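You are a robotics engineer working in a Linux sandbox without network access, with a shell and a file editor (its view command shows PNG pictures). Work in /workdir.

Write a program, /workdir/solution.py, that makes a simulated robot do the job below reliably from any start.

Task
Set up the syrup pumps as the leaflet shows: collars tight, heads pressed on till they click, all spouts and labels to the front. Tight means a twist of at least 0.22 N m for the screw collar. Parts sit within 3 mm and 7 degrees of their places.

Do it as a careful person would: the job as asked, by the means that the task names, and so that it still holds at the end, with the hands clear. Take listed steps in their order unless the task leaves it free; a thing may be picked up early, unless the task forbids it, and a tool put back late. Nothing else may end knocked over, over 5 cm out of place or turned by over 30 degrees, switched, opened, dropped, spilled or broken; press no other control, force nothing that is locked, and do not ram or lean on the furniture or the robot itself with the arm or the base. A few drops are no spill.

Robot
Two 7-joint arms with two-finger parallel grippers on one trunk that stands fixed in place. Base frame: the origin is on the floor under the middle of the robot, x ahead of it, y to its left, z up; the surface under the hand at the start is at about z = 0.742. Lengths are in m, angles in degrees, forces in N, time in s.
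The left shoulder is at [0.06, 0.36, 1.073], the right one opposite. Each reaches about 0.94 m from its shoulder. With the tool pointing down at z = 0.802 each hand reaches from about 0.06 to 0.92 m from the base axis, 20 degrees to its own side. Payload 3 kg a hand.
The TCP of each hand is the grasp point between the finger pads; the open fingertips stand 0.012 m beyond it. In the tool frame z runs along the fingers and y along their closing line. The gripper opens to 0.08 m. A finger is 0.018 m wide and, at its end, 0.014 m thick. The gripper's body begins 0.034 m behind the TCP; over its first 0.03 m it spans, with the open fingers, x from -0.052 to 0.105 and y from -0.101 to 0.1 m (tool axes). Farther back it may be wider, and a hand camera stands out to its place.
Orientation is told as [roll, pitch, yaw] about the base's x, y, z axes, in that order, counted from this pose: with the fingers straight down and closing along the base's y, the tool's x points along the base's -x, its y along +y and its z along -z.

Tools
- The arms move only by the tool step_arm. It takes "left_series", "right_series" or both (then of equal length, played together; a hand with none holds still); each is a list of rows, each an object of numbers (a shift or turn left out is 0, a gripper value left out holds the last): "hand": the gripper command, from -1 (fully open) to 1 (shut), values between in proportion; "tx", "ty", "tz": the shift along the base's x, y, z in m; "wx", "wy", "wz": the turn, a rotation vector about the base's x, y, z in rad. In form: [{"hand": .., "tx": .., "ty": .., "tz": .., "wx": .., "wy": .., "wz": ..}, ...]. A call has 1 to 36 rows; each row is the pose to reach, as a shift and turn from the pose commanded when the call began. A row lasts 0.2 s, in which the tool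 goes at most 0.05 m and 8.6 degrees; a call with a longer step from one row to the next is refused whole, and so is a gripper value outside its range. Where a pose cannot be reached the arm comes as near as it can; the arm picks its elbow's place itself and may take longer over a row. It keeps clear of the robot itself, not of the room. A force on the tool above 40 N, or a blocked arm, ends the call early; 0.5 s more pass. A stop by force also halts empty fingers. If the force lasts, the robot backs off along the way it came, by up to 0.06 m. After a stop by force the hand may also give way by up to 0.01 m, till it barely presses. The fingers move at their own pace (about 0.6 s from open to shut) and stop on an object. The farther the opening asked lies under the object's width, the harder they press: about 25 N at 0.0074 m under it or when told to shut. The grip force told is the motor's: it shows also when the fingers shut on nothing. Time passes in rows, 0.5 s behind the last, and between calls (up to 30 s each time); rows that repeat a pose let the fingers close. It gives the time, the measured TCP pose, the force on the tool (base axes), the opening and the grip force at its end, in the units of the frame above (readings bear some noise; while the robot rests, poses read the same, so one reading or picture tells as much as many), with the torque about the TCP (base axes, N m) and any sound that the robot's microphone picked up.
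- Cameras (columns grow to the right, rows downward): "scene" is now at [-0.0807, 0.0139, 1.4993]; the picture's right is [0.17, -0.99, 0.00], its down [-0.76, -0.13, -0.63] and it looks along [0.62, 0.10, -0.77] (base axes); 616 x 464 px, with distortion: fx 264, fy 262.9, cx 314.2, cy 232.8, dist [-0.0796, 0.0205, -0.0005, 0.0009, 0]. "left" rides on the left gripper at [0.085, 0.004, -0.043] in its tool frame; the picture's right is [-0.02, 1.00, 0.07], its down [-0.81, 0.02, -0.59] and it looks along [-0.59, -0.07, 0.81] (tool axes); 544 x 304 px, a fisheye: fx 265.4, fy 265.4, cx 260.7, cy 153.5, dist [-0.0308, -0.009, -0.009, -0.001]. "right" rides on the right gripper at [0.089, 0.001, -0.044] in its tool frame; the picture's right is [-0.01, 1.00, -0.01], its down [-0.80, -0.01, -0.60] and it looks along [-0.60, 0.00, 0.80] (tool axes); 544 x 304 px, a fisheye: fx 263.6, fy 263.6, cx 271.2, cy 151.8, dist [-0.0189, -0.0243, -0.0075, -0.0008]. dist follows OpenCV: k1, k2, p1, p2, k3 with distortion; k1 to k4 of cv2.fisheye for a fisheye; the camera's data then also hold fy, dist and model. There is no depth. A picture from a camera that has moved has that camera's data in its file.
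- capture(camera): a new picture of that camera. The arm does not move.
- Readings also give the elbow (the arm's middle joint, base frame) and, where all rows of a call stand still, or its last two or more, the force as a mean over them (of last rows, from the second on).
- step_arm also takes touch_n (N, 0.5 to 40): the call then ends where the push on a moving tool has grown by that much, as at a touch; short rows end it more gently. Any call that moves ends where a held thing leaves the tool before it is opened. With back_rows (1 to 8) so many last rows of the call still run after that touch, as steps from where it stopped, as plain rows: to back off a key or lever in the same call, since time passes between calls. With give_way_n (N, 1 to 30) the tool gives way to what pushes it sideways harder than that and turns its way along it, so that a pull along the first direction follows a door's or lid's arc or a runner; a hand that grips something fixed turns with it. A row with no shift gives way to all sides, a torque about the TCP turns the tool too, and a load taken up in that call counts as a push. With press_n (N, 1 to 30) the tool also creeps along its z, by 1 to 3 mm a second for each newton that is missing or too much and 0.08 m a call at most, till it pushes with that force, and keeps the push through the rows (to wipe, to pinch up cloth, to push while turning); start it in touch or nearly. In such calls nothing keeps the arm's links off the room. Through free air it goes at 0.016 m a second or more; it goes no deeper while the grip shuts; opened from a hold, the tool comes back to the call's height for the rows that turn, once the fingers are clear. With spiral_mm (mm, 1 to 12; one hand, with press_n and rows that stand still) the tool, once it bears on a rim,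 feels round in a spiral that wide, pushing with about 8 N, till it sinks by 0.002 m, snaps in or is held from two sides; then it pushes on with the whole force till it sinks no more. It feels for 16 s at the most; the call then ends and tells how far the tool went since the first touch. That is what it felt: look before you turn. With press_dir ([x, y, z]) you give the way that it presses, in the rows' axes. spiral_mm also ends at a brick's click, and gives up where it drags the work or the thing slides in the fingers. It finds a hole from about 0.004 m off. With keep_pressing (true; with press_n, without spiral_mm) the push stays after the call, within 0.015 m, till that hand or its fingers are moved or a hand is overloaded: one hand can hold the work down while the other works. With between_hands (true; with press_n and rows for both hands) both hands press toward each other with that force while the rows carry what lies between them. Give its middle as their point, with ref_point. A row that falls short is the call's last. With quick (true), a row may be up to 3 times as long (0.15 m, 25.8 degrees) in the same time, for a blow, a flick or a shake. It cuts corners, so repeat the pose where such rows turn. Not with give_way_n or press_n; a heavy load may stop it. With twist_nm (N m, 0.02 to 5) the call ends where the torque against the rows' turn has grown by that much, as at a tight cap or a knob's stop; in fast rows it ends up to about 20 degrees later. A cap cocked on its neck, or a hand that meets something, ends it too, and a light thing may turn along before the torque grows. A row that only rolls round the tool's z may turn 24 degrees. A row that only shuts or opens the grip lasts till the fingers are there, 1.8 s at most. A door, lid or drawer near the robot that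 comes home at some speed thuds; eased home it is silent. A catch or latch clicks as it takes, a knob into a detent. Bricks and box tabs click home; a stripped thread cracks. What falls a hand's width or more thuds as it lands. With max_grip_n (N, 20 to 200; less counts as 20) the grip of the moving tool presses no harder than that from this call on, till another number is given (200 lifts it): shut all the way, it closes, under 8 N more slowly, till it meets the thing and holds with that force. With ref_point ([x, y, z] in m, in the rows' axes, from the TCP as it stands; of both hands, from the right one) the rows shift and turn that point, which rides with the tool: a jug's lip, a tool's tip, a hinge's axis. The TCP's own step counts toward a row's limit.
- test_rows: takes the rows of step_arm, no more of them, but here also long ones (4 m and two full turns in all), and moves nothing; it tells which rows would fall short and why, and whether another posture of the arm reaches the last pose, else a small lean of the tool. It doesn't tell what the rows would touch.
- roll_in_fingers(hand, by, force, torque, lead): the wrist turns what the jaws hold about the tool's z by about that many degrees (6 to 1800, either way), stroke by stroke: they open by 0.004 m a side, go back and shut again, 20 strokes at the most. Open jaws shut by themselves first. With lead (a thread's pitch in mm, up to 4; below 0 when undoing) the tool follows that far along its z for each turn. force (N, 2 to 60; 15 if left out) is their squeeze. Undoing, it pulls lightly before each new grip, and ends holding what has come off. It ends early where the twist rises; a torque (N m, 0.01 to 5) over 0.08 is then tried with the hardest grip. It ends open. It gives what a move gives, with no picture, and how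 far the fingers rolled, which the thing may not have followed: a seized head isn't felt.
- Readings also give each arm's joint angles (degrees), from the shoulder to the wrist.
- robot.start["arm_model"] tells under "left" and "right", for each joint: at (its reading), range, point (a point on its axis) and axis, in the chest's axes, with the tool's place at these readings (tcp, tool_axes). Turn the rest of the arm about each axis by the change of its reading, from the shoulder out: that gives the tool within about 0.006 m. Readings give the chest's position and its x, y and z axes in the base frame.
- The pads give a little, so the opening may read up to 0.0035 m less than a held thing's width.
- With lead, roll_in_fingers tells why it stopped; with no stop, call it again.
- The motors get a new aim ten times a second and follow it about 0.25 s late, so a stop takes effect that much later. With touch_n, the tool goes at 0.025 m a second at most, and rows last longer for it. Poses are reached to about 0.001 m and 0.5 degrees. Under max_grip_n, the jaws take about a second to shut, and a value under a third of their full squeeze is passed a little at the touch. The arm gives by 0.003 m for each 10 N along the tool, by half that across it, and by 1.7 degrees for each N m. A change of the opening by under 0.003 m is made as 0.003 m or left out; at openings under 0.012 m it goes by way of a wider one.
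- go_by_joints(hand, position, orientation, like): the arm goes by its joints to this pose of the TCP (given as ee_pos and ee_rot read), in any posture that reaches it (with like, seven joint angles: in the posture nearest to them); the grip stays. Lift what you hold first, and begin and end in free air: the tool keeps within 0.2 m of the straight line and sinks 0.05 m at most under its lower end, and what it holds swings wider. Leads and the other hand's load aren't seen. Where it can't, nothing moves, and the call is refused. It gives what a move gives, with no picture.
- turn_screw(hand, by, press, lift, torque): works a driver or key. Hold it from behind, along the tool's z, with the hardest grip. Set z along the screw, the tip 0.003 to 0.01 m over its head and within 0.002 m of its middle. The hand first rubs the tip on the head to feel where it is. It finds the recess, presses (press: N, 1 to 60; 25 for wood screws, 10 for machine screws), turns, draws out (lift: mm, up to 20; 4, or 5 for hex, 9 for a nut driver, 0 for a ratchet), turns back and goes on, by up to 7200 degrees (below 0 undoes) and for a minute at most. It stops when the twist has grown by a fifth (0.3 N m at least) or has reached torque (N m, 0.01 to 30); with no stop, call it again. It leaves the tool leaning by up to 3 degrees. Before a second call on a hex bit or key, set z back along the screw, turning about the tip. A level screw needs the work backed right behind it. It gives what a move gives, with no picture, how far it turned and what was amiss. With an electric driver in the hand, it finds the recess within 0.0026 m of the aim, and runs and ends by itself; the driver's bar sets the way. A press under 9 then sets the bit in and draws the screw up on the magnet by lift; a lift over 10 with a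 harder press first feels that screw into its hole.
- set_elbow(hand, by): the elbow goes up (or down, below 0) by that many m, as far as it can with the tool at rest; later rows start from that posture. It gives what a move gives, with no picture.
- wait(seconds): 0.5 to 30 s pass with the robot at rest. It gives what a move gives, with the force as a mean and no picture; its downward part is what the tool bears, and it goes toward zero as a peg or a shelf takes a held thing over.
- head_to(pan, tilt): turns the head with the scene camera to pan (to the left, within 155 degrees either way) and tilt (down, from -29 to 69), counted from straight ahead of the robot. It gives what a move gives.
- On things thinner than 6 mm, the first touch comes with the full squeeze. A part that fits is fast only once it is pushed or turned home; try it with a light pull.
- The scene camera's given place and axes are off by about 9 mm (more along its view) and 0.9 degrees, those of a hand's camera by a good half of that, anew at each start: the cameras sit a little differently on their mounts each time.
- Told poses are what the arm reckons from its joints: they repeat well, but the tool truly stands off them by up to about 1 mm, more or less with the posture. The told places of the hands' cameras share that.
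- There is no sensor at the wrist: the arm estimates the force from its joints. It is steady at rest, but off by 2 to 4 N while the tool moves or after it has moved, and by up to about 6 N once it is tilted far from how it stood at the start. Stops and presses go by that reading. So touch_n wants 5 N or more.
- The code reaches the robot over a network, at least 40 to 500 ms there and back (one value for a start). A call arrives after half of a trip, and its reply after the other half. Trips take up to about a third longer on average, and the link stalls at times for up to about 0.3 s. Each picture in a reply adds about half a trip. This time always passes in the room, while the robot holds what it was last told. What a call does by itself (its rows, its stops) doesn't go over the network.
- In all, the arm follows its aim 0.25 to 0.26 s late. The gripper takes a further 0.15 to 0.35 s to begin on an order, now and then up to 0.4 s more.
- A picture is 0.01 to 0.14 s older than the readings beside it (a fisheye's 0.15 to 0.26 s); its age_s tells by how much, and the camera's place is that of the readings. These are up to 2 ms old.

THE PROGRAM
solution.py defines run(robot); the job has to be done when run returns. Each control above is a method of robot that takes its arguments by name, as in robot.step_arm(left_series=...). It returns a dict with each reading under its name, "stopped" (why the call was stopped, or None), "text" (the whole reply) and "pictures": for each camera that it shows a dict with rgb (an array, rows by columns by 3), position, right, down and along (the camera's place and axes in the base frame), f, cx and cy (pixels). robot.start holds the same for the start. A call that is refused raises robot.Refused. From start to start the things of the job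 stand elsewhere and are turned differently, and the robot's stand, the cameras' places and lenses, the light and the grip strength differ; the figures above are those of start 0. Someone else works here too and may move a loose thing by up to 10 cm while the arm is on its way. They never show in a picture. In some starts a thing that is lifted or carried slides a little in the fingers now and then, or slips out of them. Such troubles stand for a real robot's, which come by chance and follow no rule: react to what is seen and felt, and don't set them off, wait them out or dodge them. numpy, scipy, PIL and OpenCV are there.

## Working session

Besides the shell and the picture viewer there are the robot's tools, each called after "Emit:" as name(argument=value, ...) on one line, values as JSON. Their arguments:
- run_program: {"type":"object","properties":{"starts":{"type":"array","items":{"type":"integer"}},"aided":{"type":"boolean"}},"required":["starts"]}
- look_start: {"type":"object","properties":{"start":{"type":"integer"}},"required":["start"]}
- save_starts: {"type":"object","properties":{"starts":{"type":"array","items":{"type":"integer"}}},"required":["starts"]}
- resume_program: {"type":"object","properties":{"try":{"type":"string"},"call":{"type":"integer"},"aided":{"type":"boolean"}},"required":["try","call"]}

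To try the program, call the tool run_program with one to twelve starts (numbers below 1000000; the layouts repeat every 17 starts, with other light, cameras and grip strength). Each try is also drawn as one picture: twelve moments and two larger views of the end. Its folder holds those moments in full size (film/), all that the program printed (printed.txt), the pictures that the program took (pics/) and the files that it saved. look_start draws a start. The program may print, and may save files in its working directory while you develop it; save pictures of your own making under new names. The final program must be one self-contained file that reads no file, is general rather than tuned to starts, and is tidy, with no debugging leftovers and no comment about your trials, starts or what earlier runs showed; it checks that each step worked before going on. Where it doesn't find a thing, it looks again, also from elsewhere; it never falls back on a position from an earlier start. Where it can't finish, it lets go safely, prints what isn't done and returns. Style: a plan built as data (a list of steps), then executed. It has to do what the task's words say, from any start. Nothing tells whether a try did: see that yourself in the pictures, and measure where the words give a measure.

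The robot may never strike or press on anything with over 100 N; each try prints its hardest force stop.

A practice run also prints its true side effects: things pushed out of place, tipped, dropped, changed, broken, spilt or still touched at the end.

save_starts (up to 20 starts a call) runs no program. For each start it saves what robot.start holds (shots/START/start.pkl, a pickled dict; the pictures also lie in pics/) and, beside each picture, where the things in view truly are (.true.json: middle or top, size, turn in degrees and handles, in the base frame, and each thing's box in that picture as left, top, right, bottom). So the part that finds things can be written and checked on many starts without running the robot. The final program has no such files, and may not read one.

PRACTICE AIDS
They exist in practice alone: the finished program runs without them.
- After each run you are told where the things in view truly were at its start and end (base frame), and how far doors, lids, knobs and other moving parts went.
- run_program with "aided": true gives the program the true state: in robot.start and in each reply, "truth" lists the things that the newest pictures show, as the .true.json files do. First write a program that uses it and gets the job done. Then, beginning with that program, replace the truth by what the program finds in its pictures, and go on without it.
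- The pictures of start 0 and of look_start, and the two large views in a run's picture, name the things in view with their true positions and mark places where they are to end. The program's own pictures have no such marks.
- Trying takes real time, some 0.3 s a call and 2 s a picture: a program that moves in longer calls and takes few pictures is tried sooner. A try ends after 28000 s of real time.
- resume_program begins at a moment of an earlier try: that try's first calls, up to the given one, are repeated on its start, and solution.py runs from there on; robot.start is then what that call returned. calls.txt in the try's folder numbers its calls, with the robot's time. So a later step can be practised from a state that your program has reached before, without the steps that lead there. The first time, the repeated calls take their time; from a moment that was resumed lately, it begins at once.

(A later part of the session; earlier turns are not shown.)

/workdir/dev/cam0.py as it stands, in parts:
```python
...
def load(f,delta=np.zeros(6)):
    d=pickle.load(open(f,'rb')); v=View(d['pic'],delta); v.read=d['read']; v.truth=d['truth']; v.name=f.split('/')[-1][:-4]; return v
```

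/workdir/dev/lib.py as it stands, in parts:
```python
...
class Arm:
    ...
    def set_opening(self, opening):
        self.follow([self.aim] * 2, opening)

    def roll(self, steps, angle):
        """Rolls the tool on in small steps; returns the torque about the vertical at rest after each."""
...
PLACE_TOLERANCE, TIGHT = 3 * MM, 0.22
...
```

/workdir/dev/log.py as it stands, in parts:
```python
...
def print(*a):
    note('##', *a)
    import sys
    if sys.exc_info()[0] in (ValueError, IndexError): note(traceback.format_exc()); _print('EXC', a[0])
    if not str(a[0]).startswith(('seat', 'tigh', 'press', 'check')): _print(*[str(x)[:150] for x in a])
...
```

Emit:
run_program(starts=[114,115,116,117,118,119,120,121,122,123,124,125], aided=true)

```text
start 114: the program ran to its end; ended at 2308 s after 1006 calls; force stops 0; side effects: none; picture: runs/046_start114/film.png
truly, at the start (base frame, m): drip trough middle [0.377, 0.119, 0.742], turned 112.0 degrees; maple plate middle [0.555, -0.178, 0.757], turned 97.0 degrees; maple bottle middle [0.345, 0.438, 0.793], turned 177.0 degrees; pump stem middle [0.669, -0.073, 0.818], turned 51.0 degrees; berry plate middle [0.545, -0.098, 0.757], turned 97.0 degrees; berry bottle middle [0.33, 0.289, 0.793], turned 117.0 degrees; pump stem middle [0.707, -0.12, 0.818], turned 65.0 degrees; honey plate middle [0.565, -0.258, 0.757], turned 97.0 degrees; honey bottle middle [0.426, 0.338, 0.793], turned -177.0 degrees; pump stem middle [0.745, -0.166, 0.818], turned -18.0 degrees; screw collar middle [0.423, -0.084, 0.743], turned -35.0 degrees; pump head middle [0.519, 0.53, 0.758], turned 156.0 degrees; screw collar middle [0.436, -0.145, 0.743], turned -66.0 degrees; pump head middle [0.513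, 0.429, 0.755], turned -70.0 degrees; screw collar middle [0.462, -0.277, 0.743], turned -155.0 degrees; pump head middle [0.575, 0.315, 0.746], turned -50.0 degrees
truly, at the end (base frame, m): drip trough middle [0.49, 0.127, 0.748], turned 104.0 degrees; maple plate middle [0.511, 0.221, 0.758], turned -76.0 degrees; maple bottle middle [0.562, 0.233, 0.8], turned -76.0 degrees; pump stem middle [0.562, 0.233, 0.829], turned 26.0 degrees; berry plate middle [0.532, 0.138, 0.758], turned -76.0 degrees; berry bottle middle [0.583, 0.15, 0.8], turned -76.0 degrees; pump stem middle [0.583, 0.15, 0.829], turned 109.0 degrees; honey plate middle [0.552, 0.054, 0.758], turned -76.0 degrees; honey bottle middle [0.604, 0.066, 0.8], turned -76.0 degrees; pump stem middle [0.604, 0.066, 0.829], turned -10.0 degrees; screw collar middle [0.562, 0.233, 0.859], turned 46.0 degrees; pump head middle [0.551, 0.142, 0.911], turned -76.0 degrees; screw collar middle [0.583, 0.15, 0.859], turned -78.0 degrees; pump head middle [0.53, 0.226, 0.911], turned -77.0 degrees; screw collar middle [0.604, 0.066, 0.859], turned -131.0 degrees; pump head middle [0.572, 0.058, 0.911], turned -77.0 degrees
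All steps are done.

start 115: the program ran to its end; ended at 2271 s after 1024 calls; force stops 0; side effects: none; picture: runs/046_start115/film.png
truly, at the start (base frame, m): drip trough middle [0.424, 0.173, 0.741], turned -111.0 degrees; maple plate middle [0.565, -0.128, 0.754], turned 100.0 degrees; maple bottle middle [0.365, 0.418, 0.786], turned -46.0 degrees; pump stem middle [0.705, -0.115, 0.808], turned 41.0 degrees; berry plate middle [0.586, -0.267, 0.754], turned 99.0 degrees; berry bottle middle [0.497, 0.549, 0.786], turned 104.0 degrees; pump stem middle [0.7, -0.167, 0.808], turned 106.0 degrees; honey plate middle [0.576, -0.197, 0.754], turned 99.0 degrees; honey bottle middle [0.678, 0.126, 0.786], turned 86.0 degrees; pump stem middle [0.694, -0.22, 0.808], turned 113.0 degrees; screw collar middle [0.443, -0.025, 0.742], turned 114.0 degrees; pump head middle [0.6, 0.4, 0.747], turned -8.0 degrees; screw collar middle [0.459, -0.125, 0.742], turned 177.0 degrees; pump head middle [0.592, 0.345, 0.755], turned -48.0 degrees; screw collar middle [0.503, -0.18, 0.742], turned -88.0 degrees; pump head middle [0.572, 0.273, 0.755], turned -113.0 degrees
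truly, at the end (base frame, m): drip trough middle [0.526, 0.074, 0.746], turned -85.0 degrees; maple plate middle [0.556, 0.154, 0.755], turned -85.0 degrees; maple bottle middle [0.603, 0.157, 0.792], turned -85.0 degrees; pump stem middle [0.616, 0.007, 0.817], turned 48.0 degrees; berry plate middle [0.563, 0.078, 0.755], turned -85.0 degrees; berry bottle middle [0.61, 0.082, 0.792], turned -85.0 degrees; pump stem middle [0.61, 0.082, 0.817], turned 120.0 degrees; honey plate middle [0.57, 0.003, 0.755], turned -84.0 degrees; honey bottle middle [0.617, 0.007, 0.792], turned -84.0 degrees; pump stem middle [0.603, 0.157, 0.817], turned 123.0 degrees; screw collar middle [0.603, 0.157, 0.843], turned 46.0 degrees; pump head middle [0.588, 0.004, 0.889], turned -84.0 degrees; screw collar middle [0.61, 0.082, 0.843], turned 96.0 degrees; pump head middle [0.582, 0.079, 0.889], turned -85.0 degrees; screw collar middle [0.617, 0.007, 0.843], turned -179.0 degrees; pump head middle [0.575, 0.154, 0.889], turned -85.0 degrees
All steps are done.

start 116: the program ran to its end; ended at 2509 s after 1180 calls; force stops 0; side effects: none; picture: runs/046_start116/film.png
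truly, at the start (base frame, m): drip trough middle [0.487, 0.162, 0.75], turned -63.0 degrees; maple plate middle [0.691, -0.183, 0.764], turned 83.0 degrees; maple bottle middle [0.576, 0.475, 0.798], turned -7.0 degrees; pump stem middle [0.823, -0.036, 0.821], turned -28.0 degrees; berry plate middle [0.7, -0.109, 0.764], turned 83.0 degrees; berry bottle middle [0.514, 0.365, 0.798], turned 15.0 degrees; pump stem middle [0.819, -0.092, 0.821], turned -49.0 degrees; honey plate middle [0.709, -0.035, 0.764], turned 83.0 degrees; honey bottle middle [0.446, 0.428, 0.798], turned 103.0 degrees; pump stem middle [0.814, -0.148, 0.821], turned 86.0 degrees; screw collar middle [0.518, 0.005, 0.751], turned -21.0 degrees; pump head middle [0.578, 0.59, 0.753], turned -108.0 degrees; screw collar middle [0.614, -0.12, 0.751], turned -170.0 degrees; pump head middle [0.685, 0.519, 0.765], turned 129.0 degrees; screw collar middle [0.689, -0.283, 0.751], turned 167.0 degrees; pump head middle [0.717, 0.383, 0.751], turned 73.0 degrees
truly, at the end (base frame, m): drip trough middle [0.589, 0.174, 0.756], turned -76.0 degrees; maple plate middle [0.608, 0.261, 0.765], turned -76.0 degrees; maple bottle middle [0.656, 0.273, 0.804], turned -76.0 degrees; pump stem middle [0.695, 0.118, 0.831], turned -11.0 degrees; berry plate middle [0.627, 0.183, 0.765], turned -75.0 degrees; berry bottle middle [0.675, 0.195, 0.804], turned -76.0 degrees; pump stem middle [0.675, 0.195, 0.831], turned -57.0 degrees; honey plate middle [0.647, 0.106, 0.765], turned -75.0 degrees; honey bottle middle [0.695, 0.118, 0.804], turned -76.0 degrees; pump stem middle [0.656, 0.272, 0.831], turned 116.0 degrees; screw collar middle [0.656, 0.273, 0.858], turned 169.0 degrees; pump head middle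 [0.627, 0.265, 0.907], turned -75.0 degrees; screw collar middle [0.675, 0.195, 0.858], turned 17.0 degrees; pump head middle [0.646, 0.187, 0.907], turned -75.0 degrees; screw collar middle [0.695, 0.118, 0.859], turned -1.0 degrees; pump head middle [0.666, 0.111, 0.907], turned -76.0 degrees
All steps are done.

start 117: the program ran to its end; ended at 2246 s after 957 calls; force stops 0; side effects: none; picture: runs/046_start117/film.png
truly, at the start (base frame, m): drip trough middle [0.448, 0.167, 0.739], turned -81.0 degrees; maple plate middle [0.626, -0.191, 0.752], turned 116.0 degrees; maple bottle middle [0.479, 0.557, 0.784], turned -168.0 degrees; pump stem middle [0.732, -0.066, 0.806], turned 148.0 degrees; berry plate middle [0.595, -0.127, 0.752], turned 116.0 degrees; berry bottle middle [0.441, 0.322, 0.784], turned 15.0 degrees; pump stem middle [0.729, -0.119, 0.806], turned 36.0 degrees; honey plate middle [0.657, -0.254, 0.752], turned 116.0 degrees; honey bottle middle [0.522, 0.328, 0.784], turned -103.0 degrees; pump stem middle [0.726, -0.171, 0.806], turned 79.0 degrees; screw collar middle [0.461, -0.003, 0.74], turned 139.0 degrees; pump head middle [0.683, 0.54, 0.743], turned 114.0 degrees; screw collar middle [0.483, -0.078, 0.74], turned -157.0 degrees; pump head middle [0.58, 0.409, 0.754], turned -30.0 degrees; screw collar middle [0.475, -0.247, 0.74], turned -111.0 degrees; pump head middle [0.608, 0.304, 0.743], turned -136.0 degrees
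truly, at the end (base frame, m): drip trough middle [0.575, 0.128, 0.745], turned -86.0 degrees; maple plate middle [0.607, 0.207, 0.753], turned -86.0 degrees; maple bottle middle [0.653, 0.209, 0.79], turned -86.0 degrees; pump stem middle [0.664, 0.059, 0.816], turned 147.0 degrees; berry plate middle [0.612, 0.132, 0.753], turned -85.0 degrees; berry bottle middle [0.658, 0.134, 0.79], turned -87.0 degrees; pump stem middle [0.659, 0.135, 0.816], turned 38.0 degrees; honey plate middle [0.618, 0.057, 0.753], turned -86.0 degrees; honey bottle middle [0.665, 0.059, 0.79], turned -86.0 degrees; pump stem middle [0.653, 0.21, 0.816], turned 82.0 degrees; screw collar middle [0.653, 0.209, 0.842], turned 104.0 degrees; pump head middle [0.636, 0.057, 0.887], turned -87.0 degrees; screw collar middle [0.665, 0.059, 0.842], turned 168.0 degrees; pump head middle [0.625, 0.208, 0.887], turned -88.0 degrees; screw collar middle [0.658, 0.134, 0.842], turned -146.0 degrees; pump head middle [0.63, 0.132, 0.887], turned -86.0 degrees
All steps are done.

start 118: the program ran to its end; ended at 2334 s after 957 calls; force stops 0; side effects: none; picture: runs/046_start118/film.png
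truly, at the start (base frame, m): drip trough middle [0.388, 0.145, 0.757], turned -96.0 degrees; maple plate middle [0.572, -0.138, 0.77], turned 59.0 degrees; maple bottle middle [0.444, 0.364, 0.802], turned -36.0 degrees; pump stem middle [0.691, -0.116, 0.824], turned 22.0 degrees; berry plate middle [0.535, -0.199, 0.77], turned 59.0 degrees; berry bottle middle [0.464, 0.569, 0.802], turned -129.0 degrees; pump stem middle [0.68, -0.168, 0.824], turned 68.0 degrees; honey plate middle [0.499, -0.26, 0.77], turned 59.0 degrees; honey bottle middle [0.576, 0.295, 0.802], turned -16.0 degrees; pump stem middle [0.669, -0.219, 0.824], turned 65.0 degrees; screw collar middle [0.381, -0.021, 0.758], turned -85.0 degrees; pump head middle [0.658, 0.514, 0.76], turned 54.0 degrees; screw collar middle [0.475, -0.061, 0.758], turned -115.0 degrees; pump head middle [0.593, 0.464, 0.773], turned 172.0 degrees; screw collar middle [0.474, -0.352, 0.758], turned -26.0 degrees; pump head middle [0.656, 0.367, 0.76], turned 121.0 degrees
truly, at the end (base frame, m): drip trough middle [0.507, 0.116, 0.762], turned -91.0 degrees; maple plate middle [0.545, 0.19, 0.771], turned -91.0 degrees; maple bottle middle [0.592, 0.189, 0.808], turned -91.0 degrees; pump stem middle [0.59, 0.038, 0.833], turned 26.0 degrees; berry plate middle [0.544, 0.114, 0.771], turned -91.0 degrees; berry bottle middle [0.591, 0.113, 0.808], turned -91.0 degrees; pump stem middle [0.591, 0.113, 0.833], turned 71.0 degrees; honey plate middle [0.543, 0.04, 0.771], turned -91.0 degrees; honey bottle middle [0.589, 0.038, 0.808], turned -91.0 degrees; pump stem middle [0.592, 0.19, 0.833], turned 95.0 degrees; screw collar middle [0.592, 0.189, 0.859], turned 4.0 degrees; pump head middle [0.561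, 0.039, 0.905], turned -92.0 degrees; screw collar middle [0.589, 0.038, 0.859], turned -43.0 degrees; pump head middle [0.563, 0.19, 0.905], turned -91.0 degrees; screw collar middle [0.591, 0.113, 0.859], turned 133.0 degrees; pump head middle [0.562, 0.113, 0.905], turned -90.0 degrees
All steps are done.

start 119: the program ran to its end; ended at 2162 s after 1022 calls; force stops 0; side effects: none; picture: runs/046_start119/film.png
truly, at the start (base frame, m): drip trough middle [0.466, 0.083, 0.751], turned -119.0 degrees; maple plate middle [0.507, -0.333, 0.766], turned 76.0 degrees; maple bottle middle [0.527, 0.37, 0.801], turned -88.0 degrees; pump stem middle [0.644, -0.171, 0.826], turned 5.0 degrees; berry plate middle [0.526, -0.257, 0.766], turned -104.0 degrees; berry bottle middle [0.514, 0.239, 0.801], turned -85.0 degrees; pump stem middle [0.627, -0.227, 0.826], turned -154.0 degrees; honey plate middle [0.546, -0.181, 0.766], turned -104.0 degrees; honey bottle middle [0.623, 0.523, 0.801], turned -78.0 degrees; pump stem middle [0.61, -0.283, 0.826], turned 8.0 degrees; screw collar middle [0.458, -0.074, 0.752], turned -87.0 degrees; pump head middle [0.688, 0.386, 0.767], turned -88.0 degrees; screw collar middle [0.399, -0.149, 0.752], turned -126.0 degrees; pump head middle [0.673, 0.308, 0.767], turned -94.0 degrees; screw collar middle [0.433, -0.249, 0.752], turned 97.0 degrees; pump head middle [0.718, 0.191, 0.755], turned 97.0 degrees
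truly, at the end (base frame, m): drip trough middle [0.557, 0.042, 0.758], turned -99.0 degrees; maple plate middle [0.612, 0.118, 0.767], turned -99.0 degrees; maple bottle middle [0.663, 0.109, 0.808], turned -100.0 degrees; pump stem middle [0.636, -0.057, 0.836], turned 1.0 degrees; berry plate middle [0.599, 0.035, 0.767], turned -99.0 degrees; berry bottle middle [0.65, 0.026, 0.808], turned -99.0 degrees; pump stem middle [0.649, 0.026, 0.836], turned -154.0 degrees; honey plate middle [0.584, -0.048, 0.767], turned -99.0 degrees; honey bottle middle [0.636, -0.057, 0.808], turned -100.0 degrees; pump stem middle [0.662, 0.109, 0.836], turned 14.0 degrees; screw collar middle [0.636, -0.057, 0.865], turned -176.0 degrees; pump head middle [0.618, 0.031, 0.916], turned -99.0 degrees; screw collar middle [0.663, 0.109, 0.865], turned 177.0 degrees; pump head middle [0.631, 0.114, 0.916], turned -99.0 degrees; screw collar middle [0.65, 0.026, 0.865], turned 16.0 degrees; pump head middle [0.605, -0.052, 0.916], turned -98.0 degrees
All steps are done.

start 120: the program ran to its end; ended at 2507 s after 1109 calls; force stops 0; side effects: none; picture: runs/046_start120/film.png
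truly, at the start (base frame, m): drip trough middle [0.554, 0.156, 0.754], turned 100.0 degrees; maple plate middle [0.64, -0.046, 0.768], turned 83.0 degrees; maple bottle middle [0.569, 0.35, 0.802], turned -22.0 degrees; pump stem middle [0.89, -0.058, 0.826], turned -59.0 degrees; berry plate middle [0.631, -0.114, 0.768], turned 83.0 degrees; berry bottle middle [0.656, 0.63, 0.802], turned 116.0 degrees; pump stem middle [0.865, -0.109, 0.826], turned -149.0 degrees; honey plate middle [0.622, -0.187, 0.768], turned 81.0 degrees; honey bottle middle [0.533, 0.596, 0.802], turned 30.0 degrees; pump stem middle [0.84, -0.16, 0.826], turned 2.0 degrees; screw collar middle [0.565, -0.015, 0.755], turned -90.0 degrees; pump head middle [0.7, 0.538, 0.77], turned -112.0 degrees; screw collar middle [0.55, -0.085, 0.755], turned -102.0 degrees; pump head middle [0.665, 0.475, 0.77], turned -114.0 degrees; screw collar middle [0.563, -0.146, 0.755], turned -79.0 degrees; pump head middle [0.799, 0.324, 0.757], turned 31.0 degrees
truly, at the end (base frame, m): drip trough middle [0.648, 0.181, 0.76], turned 93.0 degrees; maple plate middle [0.684, 0.263, 0.769], turned -87.0 degrees; maple bottle middle [0.734, 0.266, 0.808], turned -87.0 degrees; pump stem middle [0.742, 0.105, 0.836], turned -56.0 degrees; berry plate middle [0.688, 0.183, 0.769], turned -87.0 degrees; berry bottle middle [0.738, 0.184, 0.808], turned -87.0 degrees; pump stem middle [0.738, 0.183, 0.836], turned -121.0 degrees; honey plate middle [0.692, 0.102, 0.769], turned -87.0 degrees; honey bottle middle [0.741, 0.104, 0.808], turned -86.0 degrees; pump stem middle [0.735, 0.266, 0.836], turned 62.0 degrees; screw collar middle [0.741, 0.104, 0.864], turned -49.0 degrees; pump head middle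 [0.707, 0.182, 0.913], turned -87.0 degrees; screw collar middle [0.734, 0.266, 0.864], turned -16.0 degrees; pump head middle [0.704, 0.264, 0.913], turned -87.0 degrees; screw collar middle [0.738, 0.184, 0.864], turned -43.0 degrees; pump head middle [0.711, 0.104, 0.913], turned -88.0 degrees
All steps are done.

start 121: the program ran to its end; ended at 2355 s after 917 calls; force stops 0; side effects: none; picture: runs/046_start121/film.png
truly, at the start (base frame, m): drip trough middle [0.429, 0.032, 0.756], turned 100.0 degrees; maple plate middle [0.555, -0.253, 0.771], turned 101.0 degrees; maple bottle middle [0.338, 0.355, 0.808], turned -158.0 degrees; pump stem middle [0.778, -0.068, 0.833], turned -157.0 degrees; berry plate middle [0.568, -0.322, 0.771], turned -79.0 degrees; berry bottle middle [0.415, 0.232, 0.808], turned 152.0 degrees; pump stem middle [0.76, -0.126, 0.833], turned 141.0 degrees; honey plate middle [0.54, -0.174, 0.771], turned -79.0 degrees; honey bottle middle [0.347, 0.174, 0.808], turned -64.0 degrees; pump stem middle [0.742, -0.183, 0.833], turned -118.0 degrees; screw collar middle [0.453, -0.117, 0.757], turned -179.0 degrees; pump head middle [0.568, 0.465, 0.76], turned -127.0 degrees; screw collar middle [0.408, -0.2, 0.757], turned -125.0 degrees; pump head middle [0.628, 0.368, 0.771], turned 63.0 degrees; screw collar middle [0.429, -0.391, 0.757], turned 106.0 degrees; pump head middle [0.54, 0.309, 0.771], turned -119.0 degrees
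truly, at the end (base frame, m): drip trough middle [0.494, 0.054, 0.763], turned 98.0 degrees; maple plate middle [0.526, 0.146, 0.772], turned -82.0 degrees; maple bottle middle [0.579, 0.152, 0.815], turned -82.0 degrees; pump stem middle [0.602, -0.018, 0.844], turned -127.0 degrees; berry plate middle [0.537, 0.061, 0.772], turned -83.0 degrees; berry bottle middle [0.59, 0.066, 0.815], turned -82.0 degrees; pump stem middle [0.591, 0.067, 0.844], turned 161.0 degrees; honey plate middle [0.549, -0.026, 0.772], turned -81.0 degrees; honey bottle middle [0.601, -0.018, 0.815], turned -82.0 degrees; pump stem middle [0.579, 0.152, 0.844], turned -93.0 degrees; screw collar middle [0.601, -0.018, 0.874], turned -177.0 degrees; pump head middle [0.559, 0.063, 0.926], turned -83.0 degrees; screw collar middle [0.579, 0.152, 0.874], turned -132.0 degrees; pump head middle [0.569, -0.023, 0.926], turned -81.0 degrees; screw collar middle [0.59, 0.066, 0.874], turned 110.0 degrees; pump head middle [0.546, 0.147, 0.926], turned -82.0 degrees
All steps are done.

start 122: the program ran to its end; ended at 2475 s after 1019 calls; force stops 1, the hardest at 40 N; side effects: none; picture: runs/046_start122/film.png
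truly, at the start (base frame, m): drip trough middle [0.429, 0.115, 0.757], turned 95.0 degrees; maple plate middle [0.544, -0.378, 0.771], turned 72.0 degrees; maple bottle middle [0.551, 0.457, 0.806], turned 97.0 degrees; pump stem middle [0.71, -0.208, 0.83], turned 163.0 degrees; berry plate middle [0.592, -0.23, 0.771], turned 72.0 degrees; berry bottle middle [0.59, 0.226, 0.806], turned 6.0 degrees; pump stem middle [0.715, -0.266, 0.83], turned -77.0 degrees; honey plate middle [0.568, -0.304, 0.771], turned 72.0 degrees; honey bottle middle [0.474, 0.365, 0.806], turned 168.0 degrees; pump stem middle [0.72, -0.323, 0.83], turned 45.0 degrees; screw collar middle [0.455, -0.092, 0.758], turned -71.0 degrees; pump head middle [0.664, 0.335, 0.773], turned -102.0 degrees; screw collar middle [0.452, -0.219, 0.758], turned -62.0 degrees; pump head middle [0.676, 0.28, 0.773], turned -111.0 degrees; screw collar middle [0.45, -0.402, 0.758], turned 106.0 degrees; pump head middle [0.725, 0.155, 0.76], turned 24.0 degrees
truly, at the end (base frame, m): drip trough middle [0.556, 0.001, 0.763], turned 91.0 degrees; maple plate middle [0.595, 0.084, 0.772], turned -88.0 degrees; maple bottle middle [0.646, 0.085, 0.812], turned -89.0 degrees; pump stem middle [0.646, 0.084, 0.84], turned -173.0 degrees; berry plate middle [0.597, 0.002, 0.772], turned -88.0 degrees; berry bottle middle [0.647, 0.002, 0.812], turned -88.0 degrees; pump stem middle [0.647, 0.003, 0.841], turned -57.0 degrees; honey plate middle [0.599, -0.081, 0.772], turned -89.0 degrees; honey bottle middle [0.649, -0.081, 0.812], turned -89.0 degrees; pump stem middle [0.649, -0.08, 0.841], turned 70.0 degrees; screw collar middle [0.649, -0.081, 0.869], turned -107.0 degrees; pump head middle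 [0.615, 0.083, 0.919], turned -89.0 degrees; screw collar middle [0.647, 0.002, 0.869], turned -109.0 degrees; pump head middle [0.616, 0.003, 0.919], turned -89.0 degrees; screw collar middle [0.646, 0.085, 0.869], turned 27.0 degrees; pump head middle [0.618, -0.081, 0.919], turned -88.0 degrees
All steps are done.

start 123: the program ran to its end; ended at 2720 s after 1005 calls; force stops 0; side effects: none; picture: runs/046_start123/film.png
truly, at the start (base frame, m): drip trough middle [0.529, 0.153, 0.741], turned -110.0 degrees; maple plate middle [0.476, -0.338, 0.756], turned -112.0 degrees; maple bottle middle [0.434, 0.267, 0.792], turned 75.0 degrees; pump stem middle [0.674, -0.385, 0.817], turned 173.0 degrees; berry plate middle [0.417, -0.486, 0.756], turned -112.0 degrees; berry bottle middle [0.629, 0.36, 0.792], turned -16.0 degrees; pump stem middle [0.632, -0.427, 0.817], turned -154.0 degrees; honey plate middle [0.447, -0.412, 0.756], turned 68.0 degrees; honey bottle middle [0.678, -0.051, 0.792], turned -140.0 degrees; pump stem middle [0.589, -0.468, 0.817], turned 157.0 degrees; screw collar middle [0.374, -0.226, 0.742], turned 51.0 degrees; pump head middle [0.743, 0.248, 0.748], turned 126.0 degrees; screw collar middle [0.323, -0.319, 0.742], turned -76.0 degrees; pump head middle [0.667, 0.189, 0.757], turned -104.0 degrees; screw collar middle [0.293, -0.428, 0.742], turned 179.0 degrees; pump head middle [0.631, 0.126, 0.757], turned -109.0 degrees
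truly, at the end (base frame, m): drip trough middle [0.475, -0.101, 0.748], turned -100.0 degrees; maple plate middle [0.532, -0.024, 0.757], turned -100.0 degrees; maple bottle middle [0.583, -0.034, 0.799], turned -100.0 degrees; pump stem middle [0.555, -0.202, 0.828], turned 178.0 degrees; berry plate middle [0.517, -0.108, 0.757], turned -100.0 degrees; berry bottle middle [0.569, -0.117, 0.799], turned -100.0 degrees; pump stem middle [0.569, -0.118, 0.828], turned -154.0 degrees; honey plate middle [0.503, -0.193, 0.757], turned -100.0 degrees; honey bottle middle [0.554, -0.202, 0.799], turned -100.0 degrees; pump stem middle [0.583, -0.035, 0.828], turned 167.0 degrees; screw collar middle [0.554, -0.202, 0.857], turned -35.0 degrees; pump head middle [0.523, -0.196, 0.909], turned -99.0 degrees; screw collar middle [0.569, -0.117, 0.857], turned -114.0 degrees; pump head middle [0.537, -0.112, 0.909], turned -100.0 degrees; screw collar middle [0.583, -0.034, 0.857], turned 152.0 degrees; pump head middle [0.551, -0.029, 0.909], turned -100.0 degrees
All steps are done.

start 124: the program ran to its end; ended at 2081 s after 985 calls; force stops 0; side effects: none; picture: runs/046_start124/film.png
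truly, at the start (base frame, m): drip trough middle [0.446, 0.147, 0.754], turned 97.0 degrees; maple plate middle [0.541, -0.205, 0.767], turned 56.0 degrees; maple bottle middle [0.445, 0.33, 0.8], turned -117.0 degrees; pump stem middle [0.716, -0.121, 0.823], turned 134.0 degrees; berry plate middle [0.459, -0.325, 0.767], turned 56.0 degrees; berry bottle middle [0.732, 0.183, 0.8], turned 90.0 degrees; pump stem middle [0.695, -0.171, 0.823], turned -164.0 degrees; honey plate middle [0.5, -0.265, 0.767], turned 56.0 degrees; honey bottle middle [0.608, 0.557, 0.8], turned -105.0 degrees; pump stem middle [0.675, -0.221, 0.823], turned -169.0 degrees; screw collar middle [0.44, -0.074, 0.755], turned 7.0 degrees; pump head middle [0.559, 0.35, 0.77], turned -89.0 degrees; screw collar middle [0.391, -0.252, 0.755], turned 73.0 degrees; pump head middle [0.586, 0.303, 0.77], turned -84.0 degrees; screw collar middle [0.357, -0.324, 0.755], turned 114.0 degrees; pump head middle [0.62, 0.22, 0.758], turned 122.0 degrees
truly, at the end (base frame, m): drip trough middle [0.531, 0.061, 0.76], turned 82.0 degrees; maple plate middle [0.58, 0.132, 0.768], turned -98.0 degrees; maple bottle middle [0.627, 0.126, 0.806], turned -98.0 degrees; pump stem middle [0.606, -0.028, 0.832], turned 145.0 degrees; berry plate middle [0.569, 0.055, 0.768], turned -97.0 degrees; berry bottle middle [0.617, 0.048, 0.806], turned -98.0 degrees; pump stem middle [0.617, 0.048, 0.832], turned -159.0 degrees; honey plate middle [0.559, -0.021, 0.768], turned -97.0 degrees; honey bottle middle [0.606, -0.028, 0.806], turned -98.0 degrees; pump stem middle [0.627, 0.126, 0.832], turned 167.0 degrees; screw collar middle [0.606, -0.028, 0.859], turned -118.0 degrees; pump head middle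 [0.598, 0.13, 0.906], turned -98.0 degrees; screw collar middle [0.617, 0.048, 0.859], turned -52.0 degrees; pump head middle [0.588, 0.052, 0.906], turned -98.0 degrees; screw collar middle [0.627, 0.126, 0.859], turned 88.0 degrees; pump head middle [0.577, -0.024, 0.906], turned -98.0 degrees
All steps are done.

start 125: the program ran to its end; ended at 2191 s after 1006 calls; force stops 0; side effects: none; picture: runs/046_start125/film.png
truly, at the start (base frame, m): drip trough middle [0.403, 0.048, 0.749], turned -95.0 degrees; maple plate middle [0.44, -0.394, 0.762], turned 91.0 degrees; maple bottle middle [0.513, 0.22, 0.795], turned 96.0 degrees; pump stem middle [0.59, -0.214, 0.818], turned 34.0 degrees; berry plate middle [0.439, -0.25, 0.762], turned 89.0 degrees; berry bottle middle [0.591, 0.344, 0.795], turned 67.0 degrees; pump stem middle [0.582, -0.267, 0.818], turned -126.0 degrees; honey plate middle [0.439, -0.322, 0.762], turned 91.0 degrees; honey bottle middle [0.409, 0.217, 0.795], turned 25.0 degrees; pump stem middle [0.575, -0.321, 0.818], turned -161.0 degrees; screw collar middle [0.365, -0.103, 0.75], turned -126.0 degrees; pump head middle [0.704, 0.407, 0.752], turned -176.0 degrees; screw collar middle [0.365, -0.219, 0.75], turned 29.0 degrees; pump head middle [0.717, 0.299, 0.763], turned 82.0 degrees; screw collar middle [0.351, -0.349, 0.75], turned -124.0 degrees; pump head middle [0.632, 0.169, 0.752], turned -115.0 degrees
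truly, at the end (base frame, m): drip trough middle [0.499, 0.024, 0.755], turned -100.0 degrees; maple plate middle [0.549, 0.093, 0.763], turned -100.0 degrees; maple bottle middle [0.597, 0.086, 0.801], turned -100.0 degrees; pump stem middle [0.57, -0.067, 0.827], turned 49.0 degrees; berry plate middle [0.537, 0.018, 0.763], turned -100.0 degrees; berry bottle middle [0.584, 0.01, 0.801], turned -100.0 degrees; pump stem middle [0.584, 0.01, 0.827], turned -127.0 degrees; honey plate middle [0.524, -0.059, 0.763], turned -99.0 degrees; honey bottle middle [0.571, -0.067, 0.801], turned -100.0 degrees; pump stem middle [0.597, 0.085, 0.827], turned -156.0 degrees; screw collar middle [0.584, 0.01, 0.854], turned -4.0 degrees; pump head middle [0.555, 0.015, 0.9], turned -100.0 degrees; screw collar middle [0.571, -0.067, 0.854], turned 112.0 degrees; pump head middle [0.541, -0.062, 0.9], turned -99.0 degrees; screw collar middle [0.597, 0.086, 0.854], turned 48.0 degrees; pump head middle [0.568, 0.09, 0.9], turned -99.0 degrees
All steps are done.
```

```bash
cd /workdir && dev/T 046 2>&1 | cut -c1-170; python3 tmp/cb.py 046 | grep "\["; grep -h wind_up runs/04[136]_*/log.txt | awk '{print $3}' | tr -d : | sort -n | awk '{a[NR]=$1} END {print NR, a[1],a[2],a[3],a[4],a[5],a[6],a[int(NR/10)],a[int(NR/2)],a[NR]}'
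```

```text
== 046_start114 [1006] END cpu 211
[215] ## seat berry bottle (bay 2): bottle has slipped out of fingers
[241] search_for moved 152.6 95.0 err 0.5 0.1 -0.3 yaw 91 tilt 0/0
[622] confirm False 0.0 moved 0.0 0.0 err -26.4 59.8 -0.6 yaw 0 tilt 0/0
[622] ## seat collar (bay 3): collar is no longer where it was
[642] remeasure False 0.01 0.01 0.03 moved 0.0 0.0 err -26.4 59.8 -0.6 yaw 0 tilt 0/0
[658] search_for moved 65.0 62.3 err -0.5 0.3 -0.6 yaw -0 tilt 0/0
== 046_start115 [1024] END cpu 174
== 046_start116 [1166] END cpu 219
[558] confirm False 0.0 moved 0.0 0.0 err 19.6 89.5 -0.5 yaw -0 tilt 0/0
[558] ## seat collar (bay 2): collar is no longer where it was
[579] remeasure False 0.0 0.0 0.0 moved 0.0 0.0 err 19.6 89.5 -0.5 yaw -0 tilt 0/0
[597] search_for moved 91.1 90.2 err 0.2 0.5 -0.5 yaw 0 tilt 0/0
== 046_start117 [957] END cpu 207
[489] confirm False 0.21 moved 0.0 0.0 err -0.3 0.5 -1.6 yaw -0 tilt 0/0
[626] confirm False 0.12 moved 0.0 0.0 err 1.5 1.0 -1.6 yaw -0 tilt 0/0
[764] confirm False 0.32 moved 0.0 0.0 err -23.5 -39.1 0.6 yaw -110 tilt 0/0
[768] remeasure False 0.31 0.31 0.33 moved 0.0 0.0 err -23.5 -39.1 0.6 yaw -110 tilt 0/0
[784] search_for moved 0.2 109.9 err 0.7 0.4 0.6 yaw -0 tilt 0/0
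== 046_start118 [957] END cpu 177
== 046_start119 [1022] END cpu 168
== 046_start120 [1109] END cpu 189
[201] confirm False 0.19 moved 0.0 0.0 err 0.6 -3.8 -0.1 yaw -0 tilt 0/0
[313] confirm False 0.07 moved 0.0 0.0 err 1.4 2.9 -0.0 yaw -0 tilt 0/0
[832] confirm False 0.11 moved 0.0 0.0 err 0.3 0.0 1.1 yaw 0 tilt 0/0
[832] ## seat head (bay 3): head is no longer where it was
[893] confirm False 0.28 0.28 0.5 moved 0.0 0.0 err 0.2 -0.1 -0.7 yaw -0 tilt 5/5
[893] ## seat head (bay 3): head is no longer where it was
== 046_start121 [917] END cpu 170
== 046_start122 [1019] END cpu 185
[331] confirm False 0.01 moved 0.0 0.0 err 13.6 -92.6 -0.1 yaw 0 tilt 0/0
[331] ## seat collar (bay 1): collar is no longer where it was
[355] remeasure False 0.01 0.01 0.01 moved 0.0 0.0 err 13.6 -92.6 -0.1 yaw 0 tilt 0/0
[371] search_for moved 93.1 17.0 err 0.2 -0.5 -0.1 yaw 0 tilt 0/0
== 046_start123 [1005] END cpu 233
[679] ## seat head (bay 1): head has slipped out of fingers
[707] search_for moved 81.2 179.2 err 0.6 -0.9 0.5 yaw -0 tilt 180/180
[724] ## seat head (bay 1): head has slipped out of fingers
[764] search_for moved 223.7 106.2 err -0.3 -0.6 -0.5 yaw -0 tilt 75/75
== 046_start124 [985] END cpu 182
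[212] ## seat berry bottle (bay 2): bottle has slipped out of fingers
[233] search_for moved 61.5 91.2 err -0.1 0.4 -0.1 yaw -90 tilt 0/0
== 046_start125 [1006] END cpu 165
113 0.24 0.25 0.26 0.26 0.27 0.27 0.31 0.44 0.81
```

```bash
cd /workdir && cat > tmp/wu.py <<'E'
import pickle,sys,re,glob,numpy as np
rows=[]
for run in sorted(sum([glob.glob(f'runs/{a}*') for a in sys.argv[1:]],[])):
    try: d=pickle.load(open(run+'/log.pkl','rb'))
    except Exception: continue
    txt=open(run+'/log.txt').read(); L=d['log']; W=[]
    for w,res,rest in re.findall(r'\[(\d+)\]\s+wind_up ([-\d.]+): (.*)',txt):
        w=int(w); v=np.array(rest.split(),float); idle=(v[0]+v[-1])/2; g=v[1:-1]-idle
        n,k,r=L[w-16]; side='left' if 'left_series' in k else 'right'
        W.append((float(res),g.mean(),len(g),r[side+'_finger_force'],side[0]))
    if W: rows.append((np.mean([w[1] for w in W]),run[5:],round(d['world'][1],2),' '.join(f'{a:.2f}/{b:.2f}/{c}/{f:.0f}N{s}' for a,b,c,f,s in W)))
rows.sort()
for r in rows[:12]+rows[-3:]: print('%.2f'%r[0],*r[1:])
E
python3 tmp/wu.py 038 039 041 043 046
```

```text
0.24 039_start78 0.93 0.36/0.27/8/27Nl 0.28/0.15/8/28Nl 0.33/0.28/8/28Nr
0.26 041_start90 0.92 0.33/0.26/8/23Nl 0.34/0.28/8/24Nl 0.28/0.25/8/22Nr
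0.28 041_start101 0.9 0.40/0.28/8/30Nl 0.41/0.26/8/32Nr 0.44/0.29/8/31Nr
0.29 041_start92 0.91 0.28/0.22/8/31Nr 0.39/0.31/8/32Nr 0.46/0.34/8/32Nr
0.29 043_start109 0.91 0.36/0.30/8/28Nr 0.36/0.29/8/28Nr 0.34/0.29/8/28Nr
0.30 046_start119 1.0 0.25/0.20/8/23Nl 0.40/0.36/8/23Nl 0.48/0.33/8/23Nl 0.30/0.29/8/22Nr
0.30 046_start125 0.92 0.36/0.27/8/30Nr 0.26/0.22/8/30Nr 0.43/0.43/3/32Nr 0.31/0.27/8/33Nl
0.30 043_start112 0.93 0.35/0.28/8/28Nl 0.41/0.33/5/28Nl 0.31/0.29/8/28Nr
0.30 046_start116 0.95 0.27/0.19/8/28Nl 0.50/0.38/6/28Nl 0.35/0.29/8/28Nl 0.46/0.35/8/28Nl
0.30 043_start113 0.98 0.34/0.23/8/30Nl 0.37/0.31/8/31Nl 0.48/0.36/8/31Nl
0.31 041_start95 0.93 0.40/0.34/8/32Nl 0.24/0.21/8/29Nl 0.39/0.35/8/31Nl 0.37/0.33/4/31Nr
0.31 039_start84 0.9 0.35/0.27/8/26Nl 0.38/0.29/8/26Nr 0.50/0.37/8/26Nr
0.59 043_start103 0.97 0.57/0.57/3/37Nl 0.61/0.61/3/37Nl
0.63 046_start123 1.02 0.47/0.43/4/38Nl 0.66/0.66/3/39Nl 0.80/0.80/3/39Nl
0.68 041_start97 1.03 0.64/0.64/3/41Nl 0.81/0.81/3/40Nr 0.58/0.58/3/41Nl
```

```bash
cd /workdir; grep -il "crack" runs/*/log.txt | head; grep -h "heard" runs/0[34]*/log.txt | sed -E 's/.*heard: ([a-z, ]+).*/\1/' | sort | uniq -c | sort -rn | head; grep wind_up runs/0{38,39,41,43,46}_*/log.txt | awk '{v=$3; sub(":","",v); if (v>0.58) print}' | sed 's/runs.//; s/.log.txt//' | cut -c1-100
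```

```text
    213 snap
     48 thud
     12 thud 
      4 snap 
      2 thud, thud
      1 thud, thud, thud
      1 pop
038_start70:[543]    wind_up 0.62: -0.04 0.00 0.04 0.46 0.65 0.69 0.01
038_start72:[461]    wind_up 0.63: -0.10 0.09 -0.03 0.46 0.57 0.52 -0.12
038_start73:[430]    wind_up 0.62: 0.06 0.18 0.49 0.78 0.67 -0.01
039_start87:[554]    wind_up 0.71: -0.06 0.09 -0.14 0.17 0.58 0.92 -0.23
039_start89:[562]    wind_up 0.62: 0.11 0.39 0.39 0.73 0.92 0.00
041_start96:[925]    wind_up 0.59: 0.01 0.19 0.28 0.29 0.67 0.80 -0.01
041_start97:[408]    wind_up 0.64: 0.08 0.38 0.77 0.97 0.06
041_start97:[510]    wind_up 0.81: 0.01 0.86 0.93 0.88 0.14
041_start99:[646]    wind_up 0.59: -0.00 0.42 0.57 0.72 -0.04
043_start103:[645]    wind_up 0.61: -0.03 0.38 0.70 0.57 -0.09
043_start105:[584]    wind_up 0.62: 0.08 0.50 0.72 0.62 -0.09
046_start114:[603]    wind_up 0.66: -0.01 0.63 0.78 0.73 0.12
046_start123:[559]    wind_up 0.66: -0.07 0.51 0.68 0.68 -0.00
046_start123:[657]    wind_up 0.80: 0.00 0.73 0.72 0.78 -0.12
```

```bash
cd /workdir && grep -n "force on\|above 40\|force" runs/046_start122/log.txt | head -5 | cut -c1-220; dev/L 046_start120 826 842 150;  dev/L 046_start120 886 900 150
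```

```text
202:[807]     step_arm left [0.6487 0.0033 0.933 ] F [-1.0, -0.1, 0.8] heard: snap | stopped in row 5 (left hand): the force on the tool passed its limit at 40 N (the readings are f
[828] confirm True 0.85 0.86 0.88 moved 1.0 0.3 err 0.3 0.0 1.1 yaw 0 tilt 0/0
[828] legs [('left', 32, 1, 'lean', 15, [0.69, -0.07, 0.745])] False from [0.799 0.324 0.758]
[832] confirm False 0.11 moved 0.0 0.0 err 0.3 0.0 1.1 yaw 0 tilt 0/0
[832] ## seat head (bay 3): head is no longer where it was
[834] recovered
[889] remeasure True 0.49 0.82 0.49 moved 3.6 5.6 err 0.2 -0.1 -0.7 yaw -0 tilt 5/5
[889] legs [('left', 32, 0, 'lean', 0, [0.742, 0.105, 0.9])] True from [ 0.724 -0.069 0.754]
[893] confirm False 0.28 0.28 0.5 moved 0.0 0.0 err 0.2 -0.1 -0.7 yaw -0 tilt 5/5
[893] ## seat head (bay 3): head is no longer where it was
[895] recovered
```

```bash
cd /workdir && dev/e <<'E'
sub('70','''        opening, idle, gripped = arm.opening, arm.roll(4, 1.5), []
        arm.set_opening(0)
        while len(gripped) < 6 or (len(gripped) < 16 and np.mean(gripped[-6:]) - np.mean(idle) < 2 * TIGHT):
            gripped += arm.roll(2, 3.5)
        arm.set_opening(opening)
        return np.convolve(gripped, np.ones(6) / 6, "valid").max() - np.mean(idle + arm.roll(4, 1.5))
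''','''        opening, idle = arm.opening, arm.roll(4, 1.5)
        arm.set_opening(0)
        gripped = arm.roll(2, 3.5)
        while len(gripped) < 16 and np.mean(gripped[-2:]) - np.mean(idle) < 2.5 * TIGHT:
            gripped += arm.roll(1, 3.5)
        arm.set_opening(opening)
        return ndimage.uniform_filter1d(gripped, 6).max() - np.mean(idle + arm.roll(4, 1.5))
''')
E
python3 -c "
from scipy import ndimage
print(ndimage.uniform_filter1d([.6,.7],6), ndimage.uniform_filter1d([0,0,.1,.3,.5,.65],6))"
```

```text
[0.66666667 0.65      ] [0.03333333 0.06666667 0.15       0.25833333 0.36666667 0.45      ]
```

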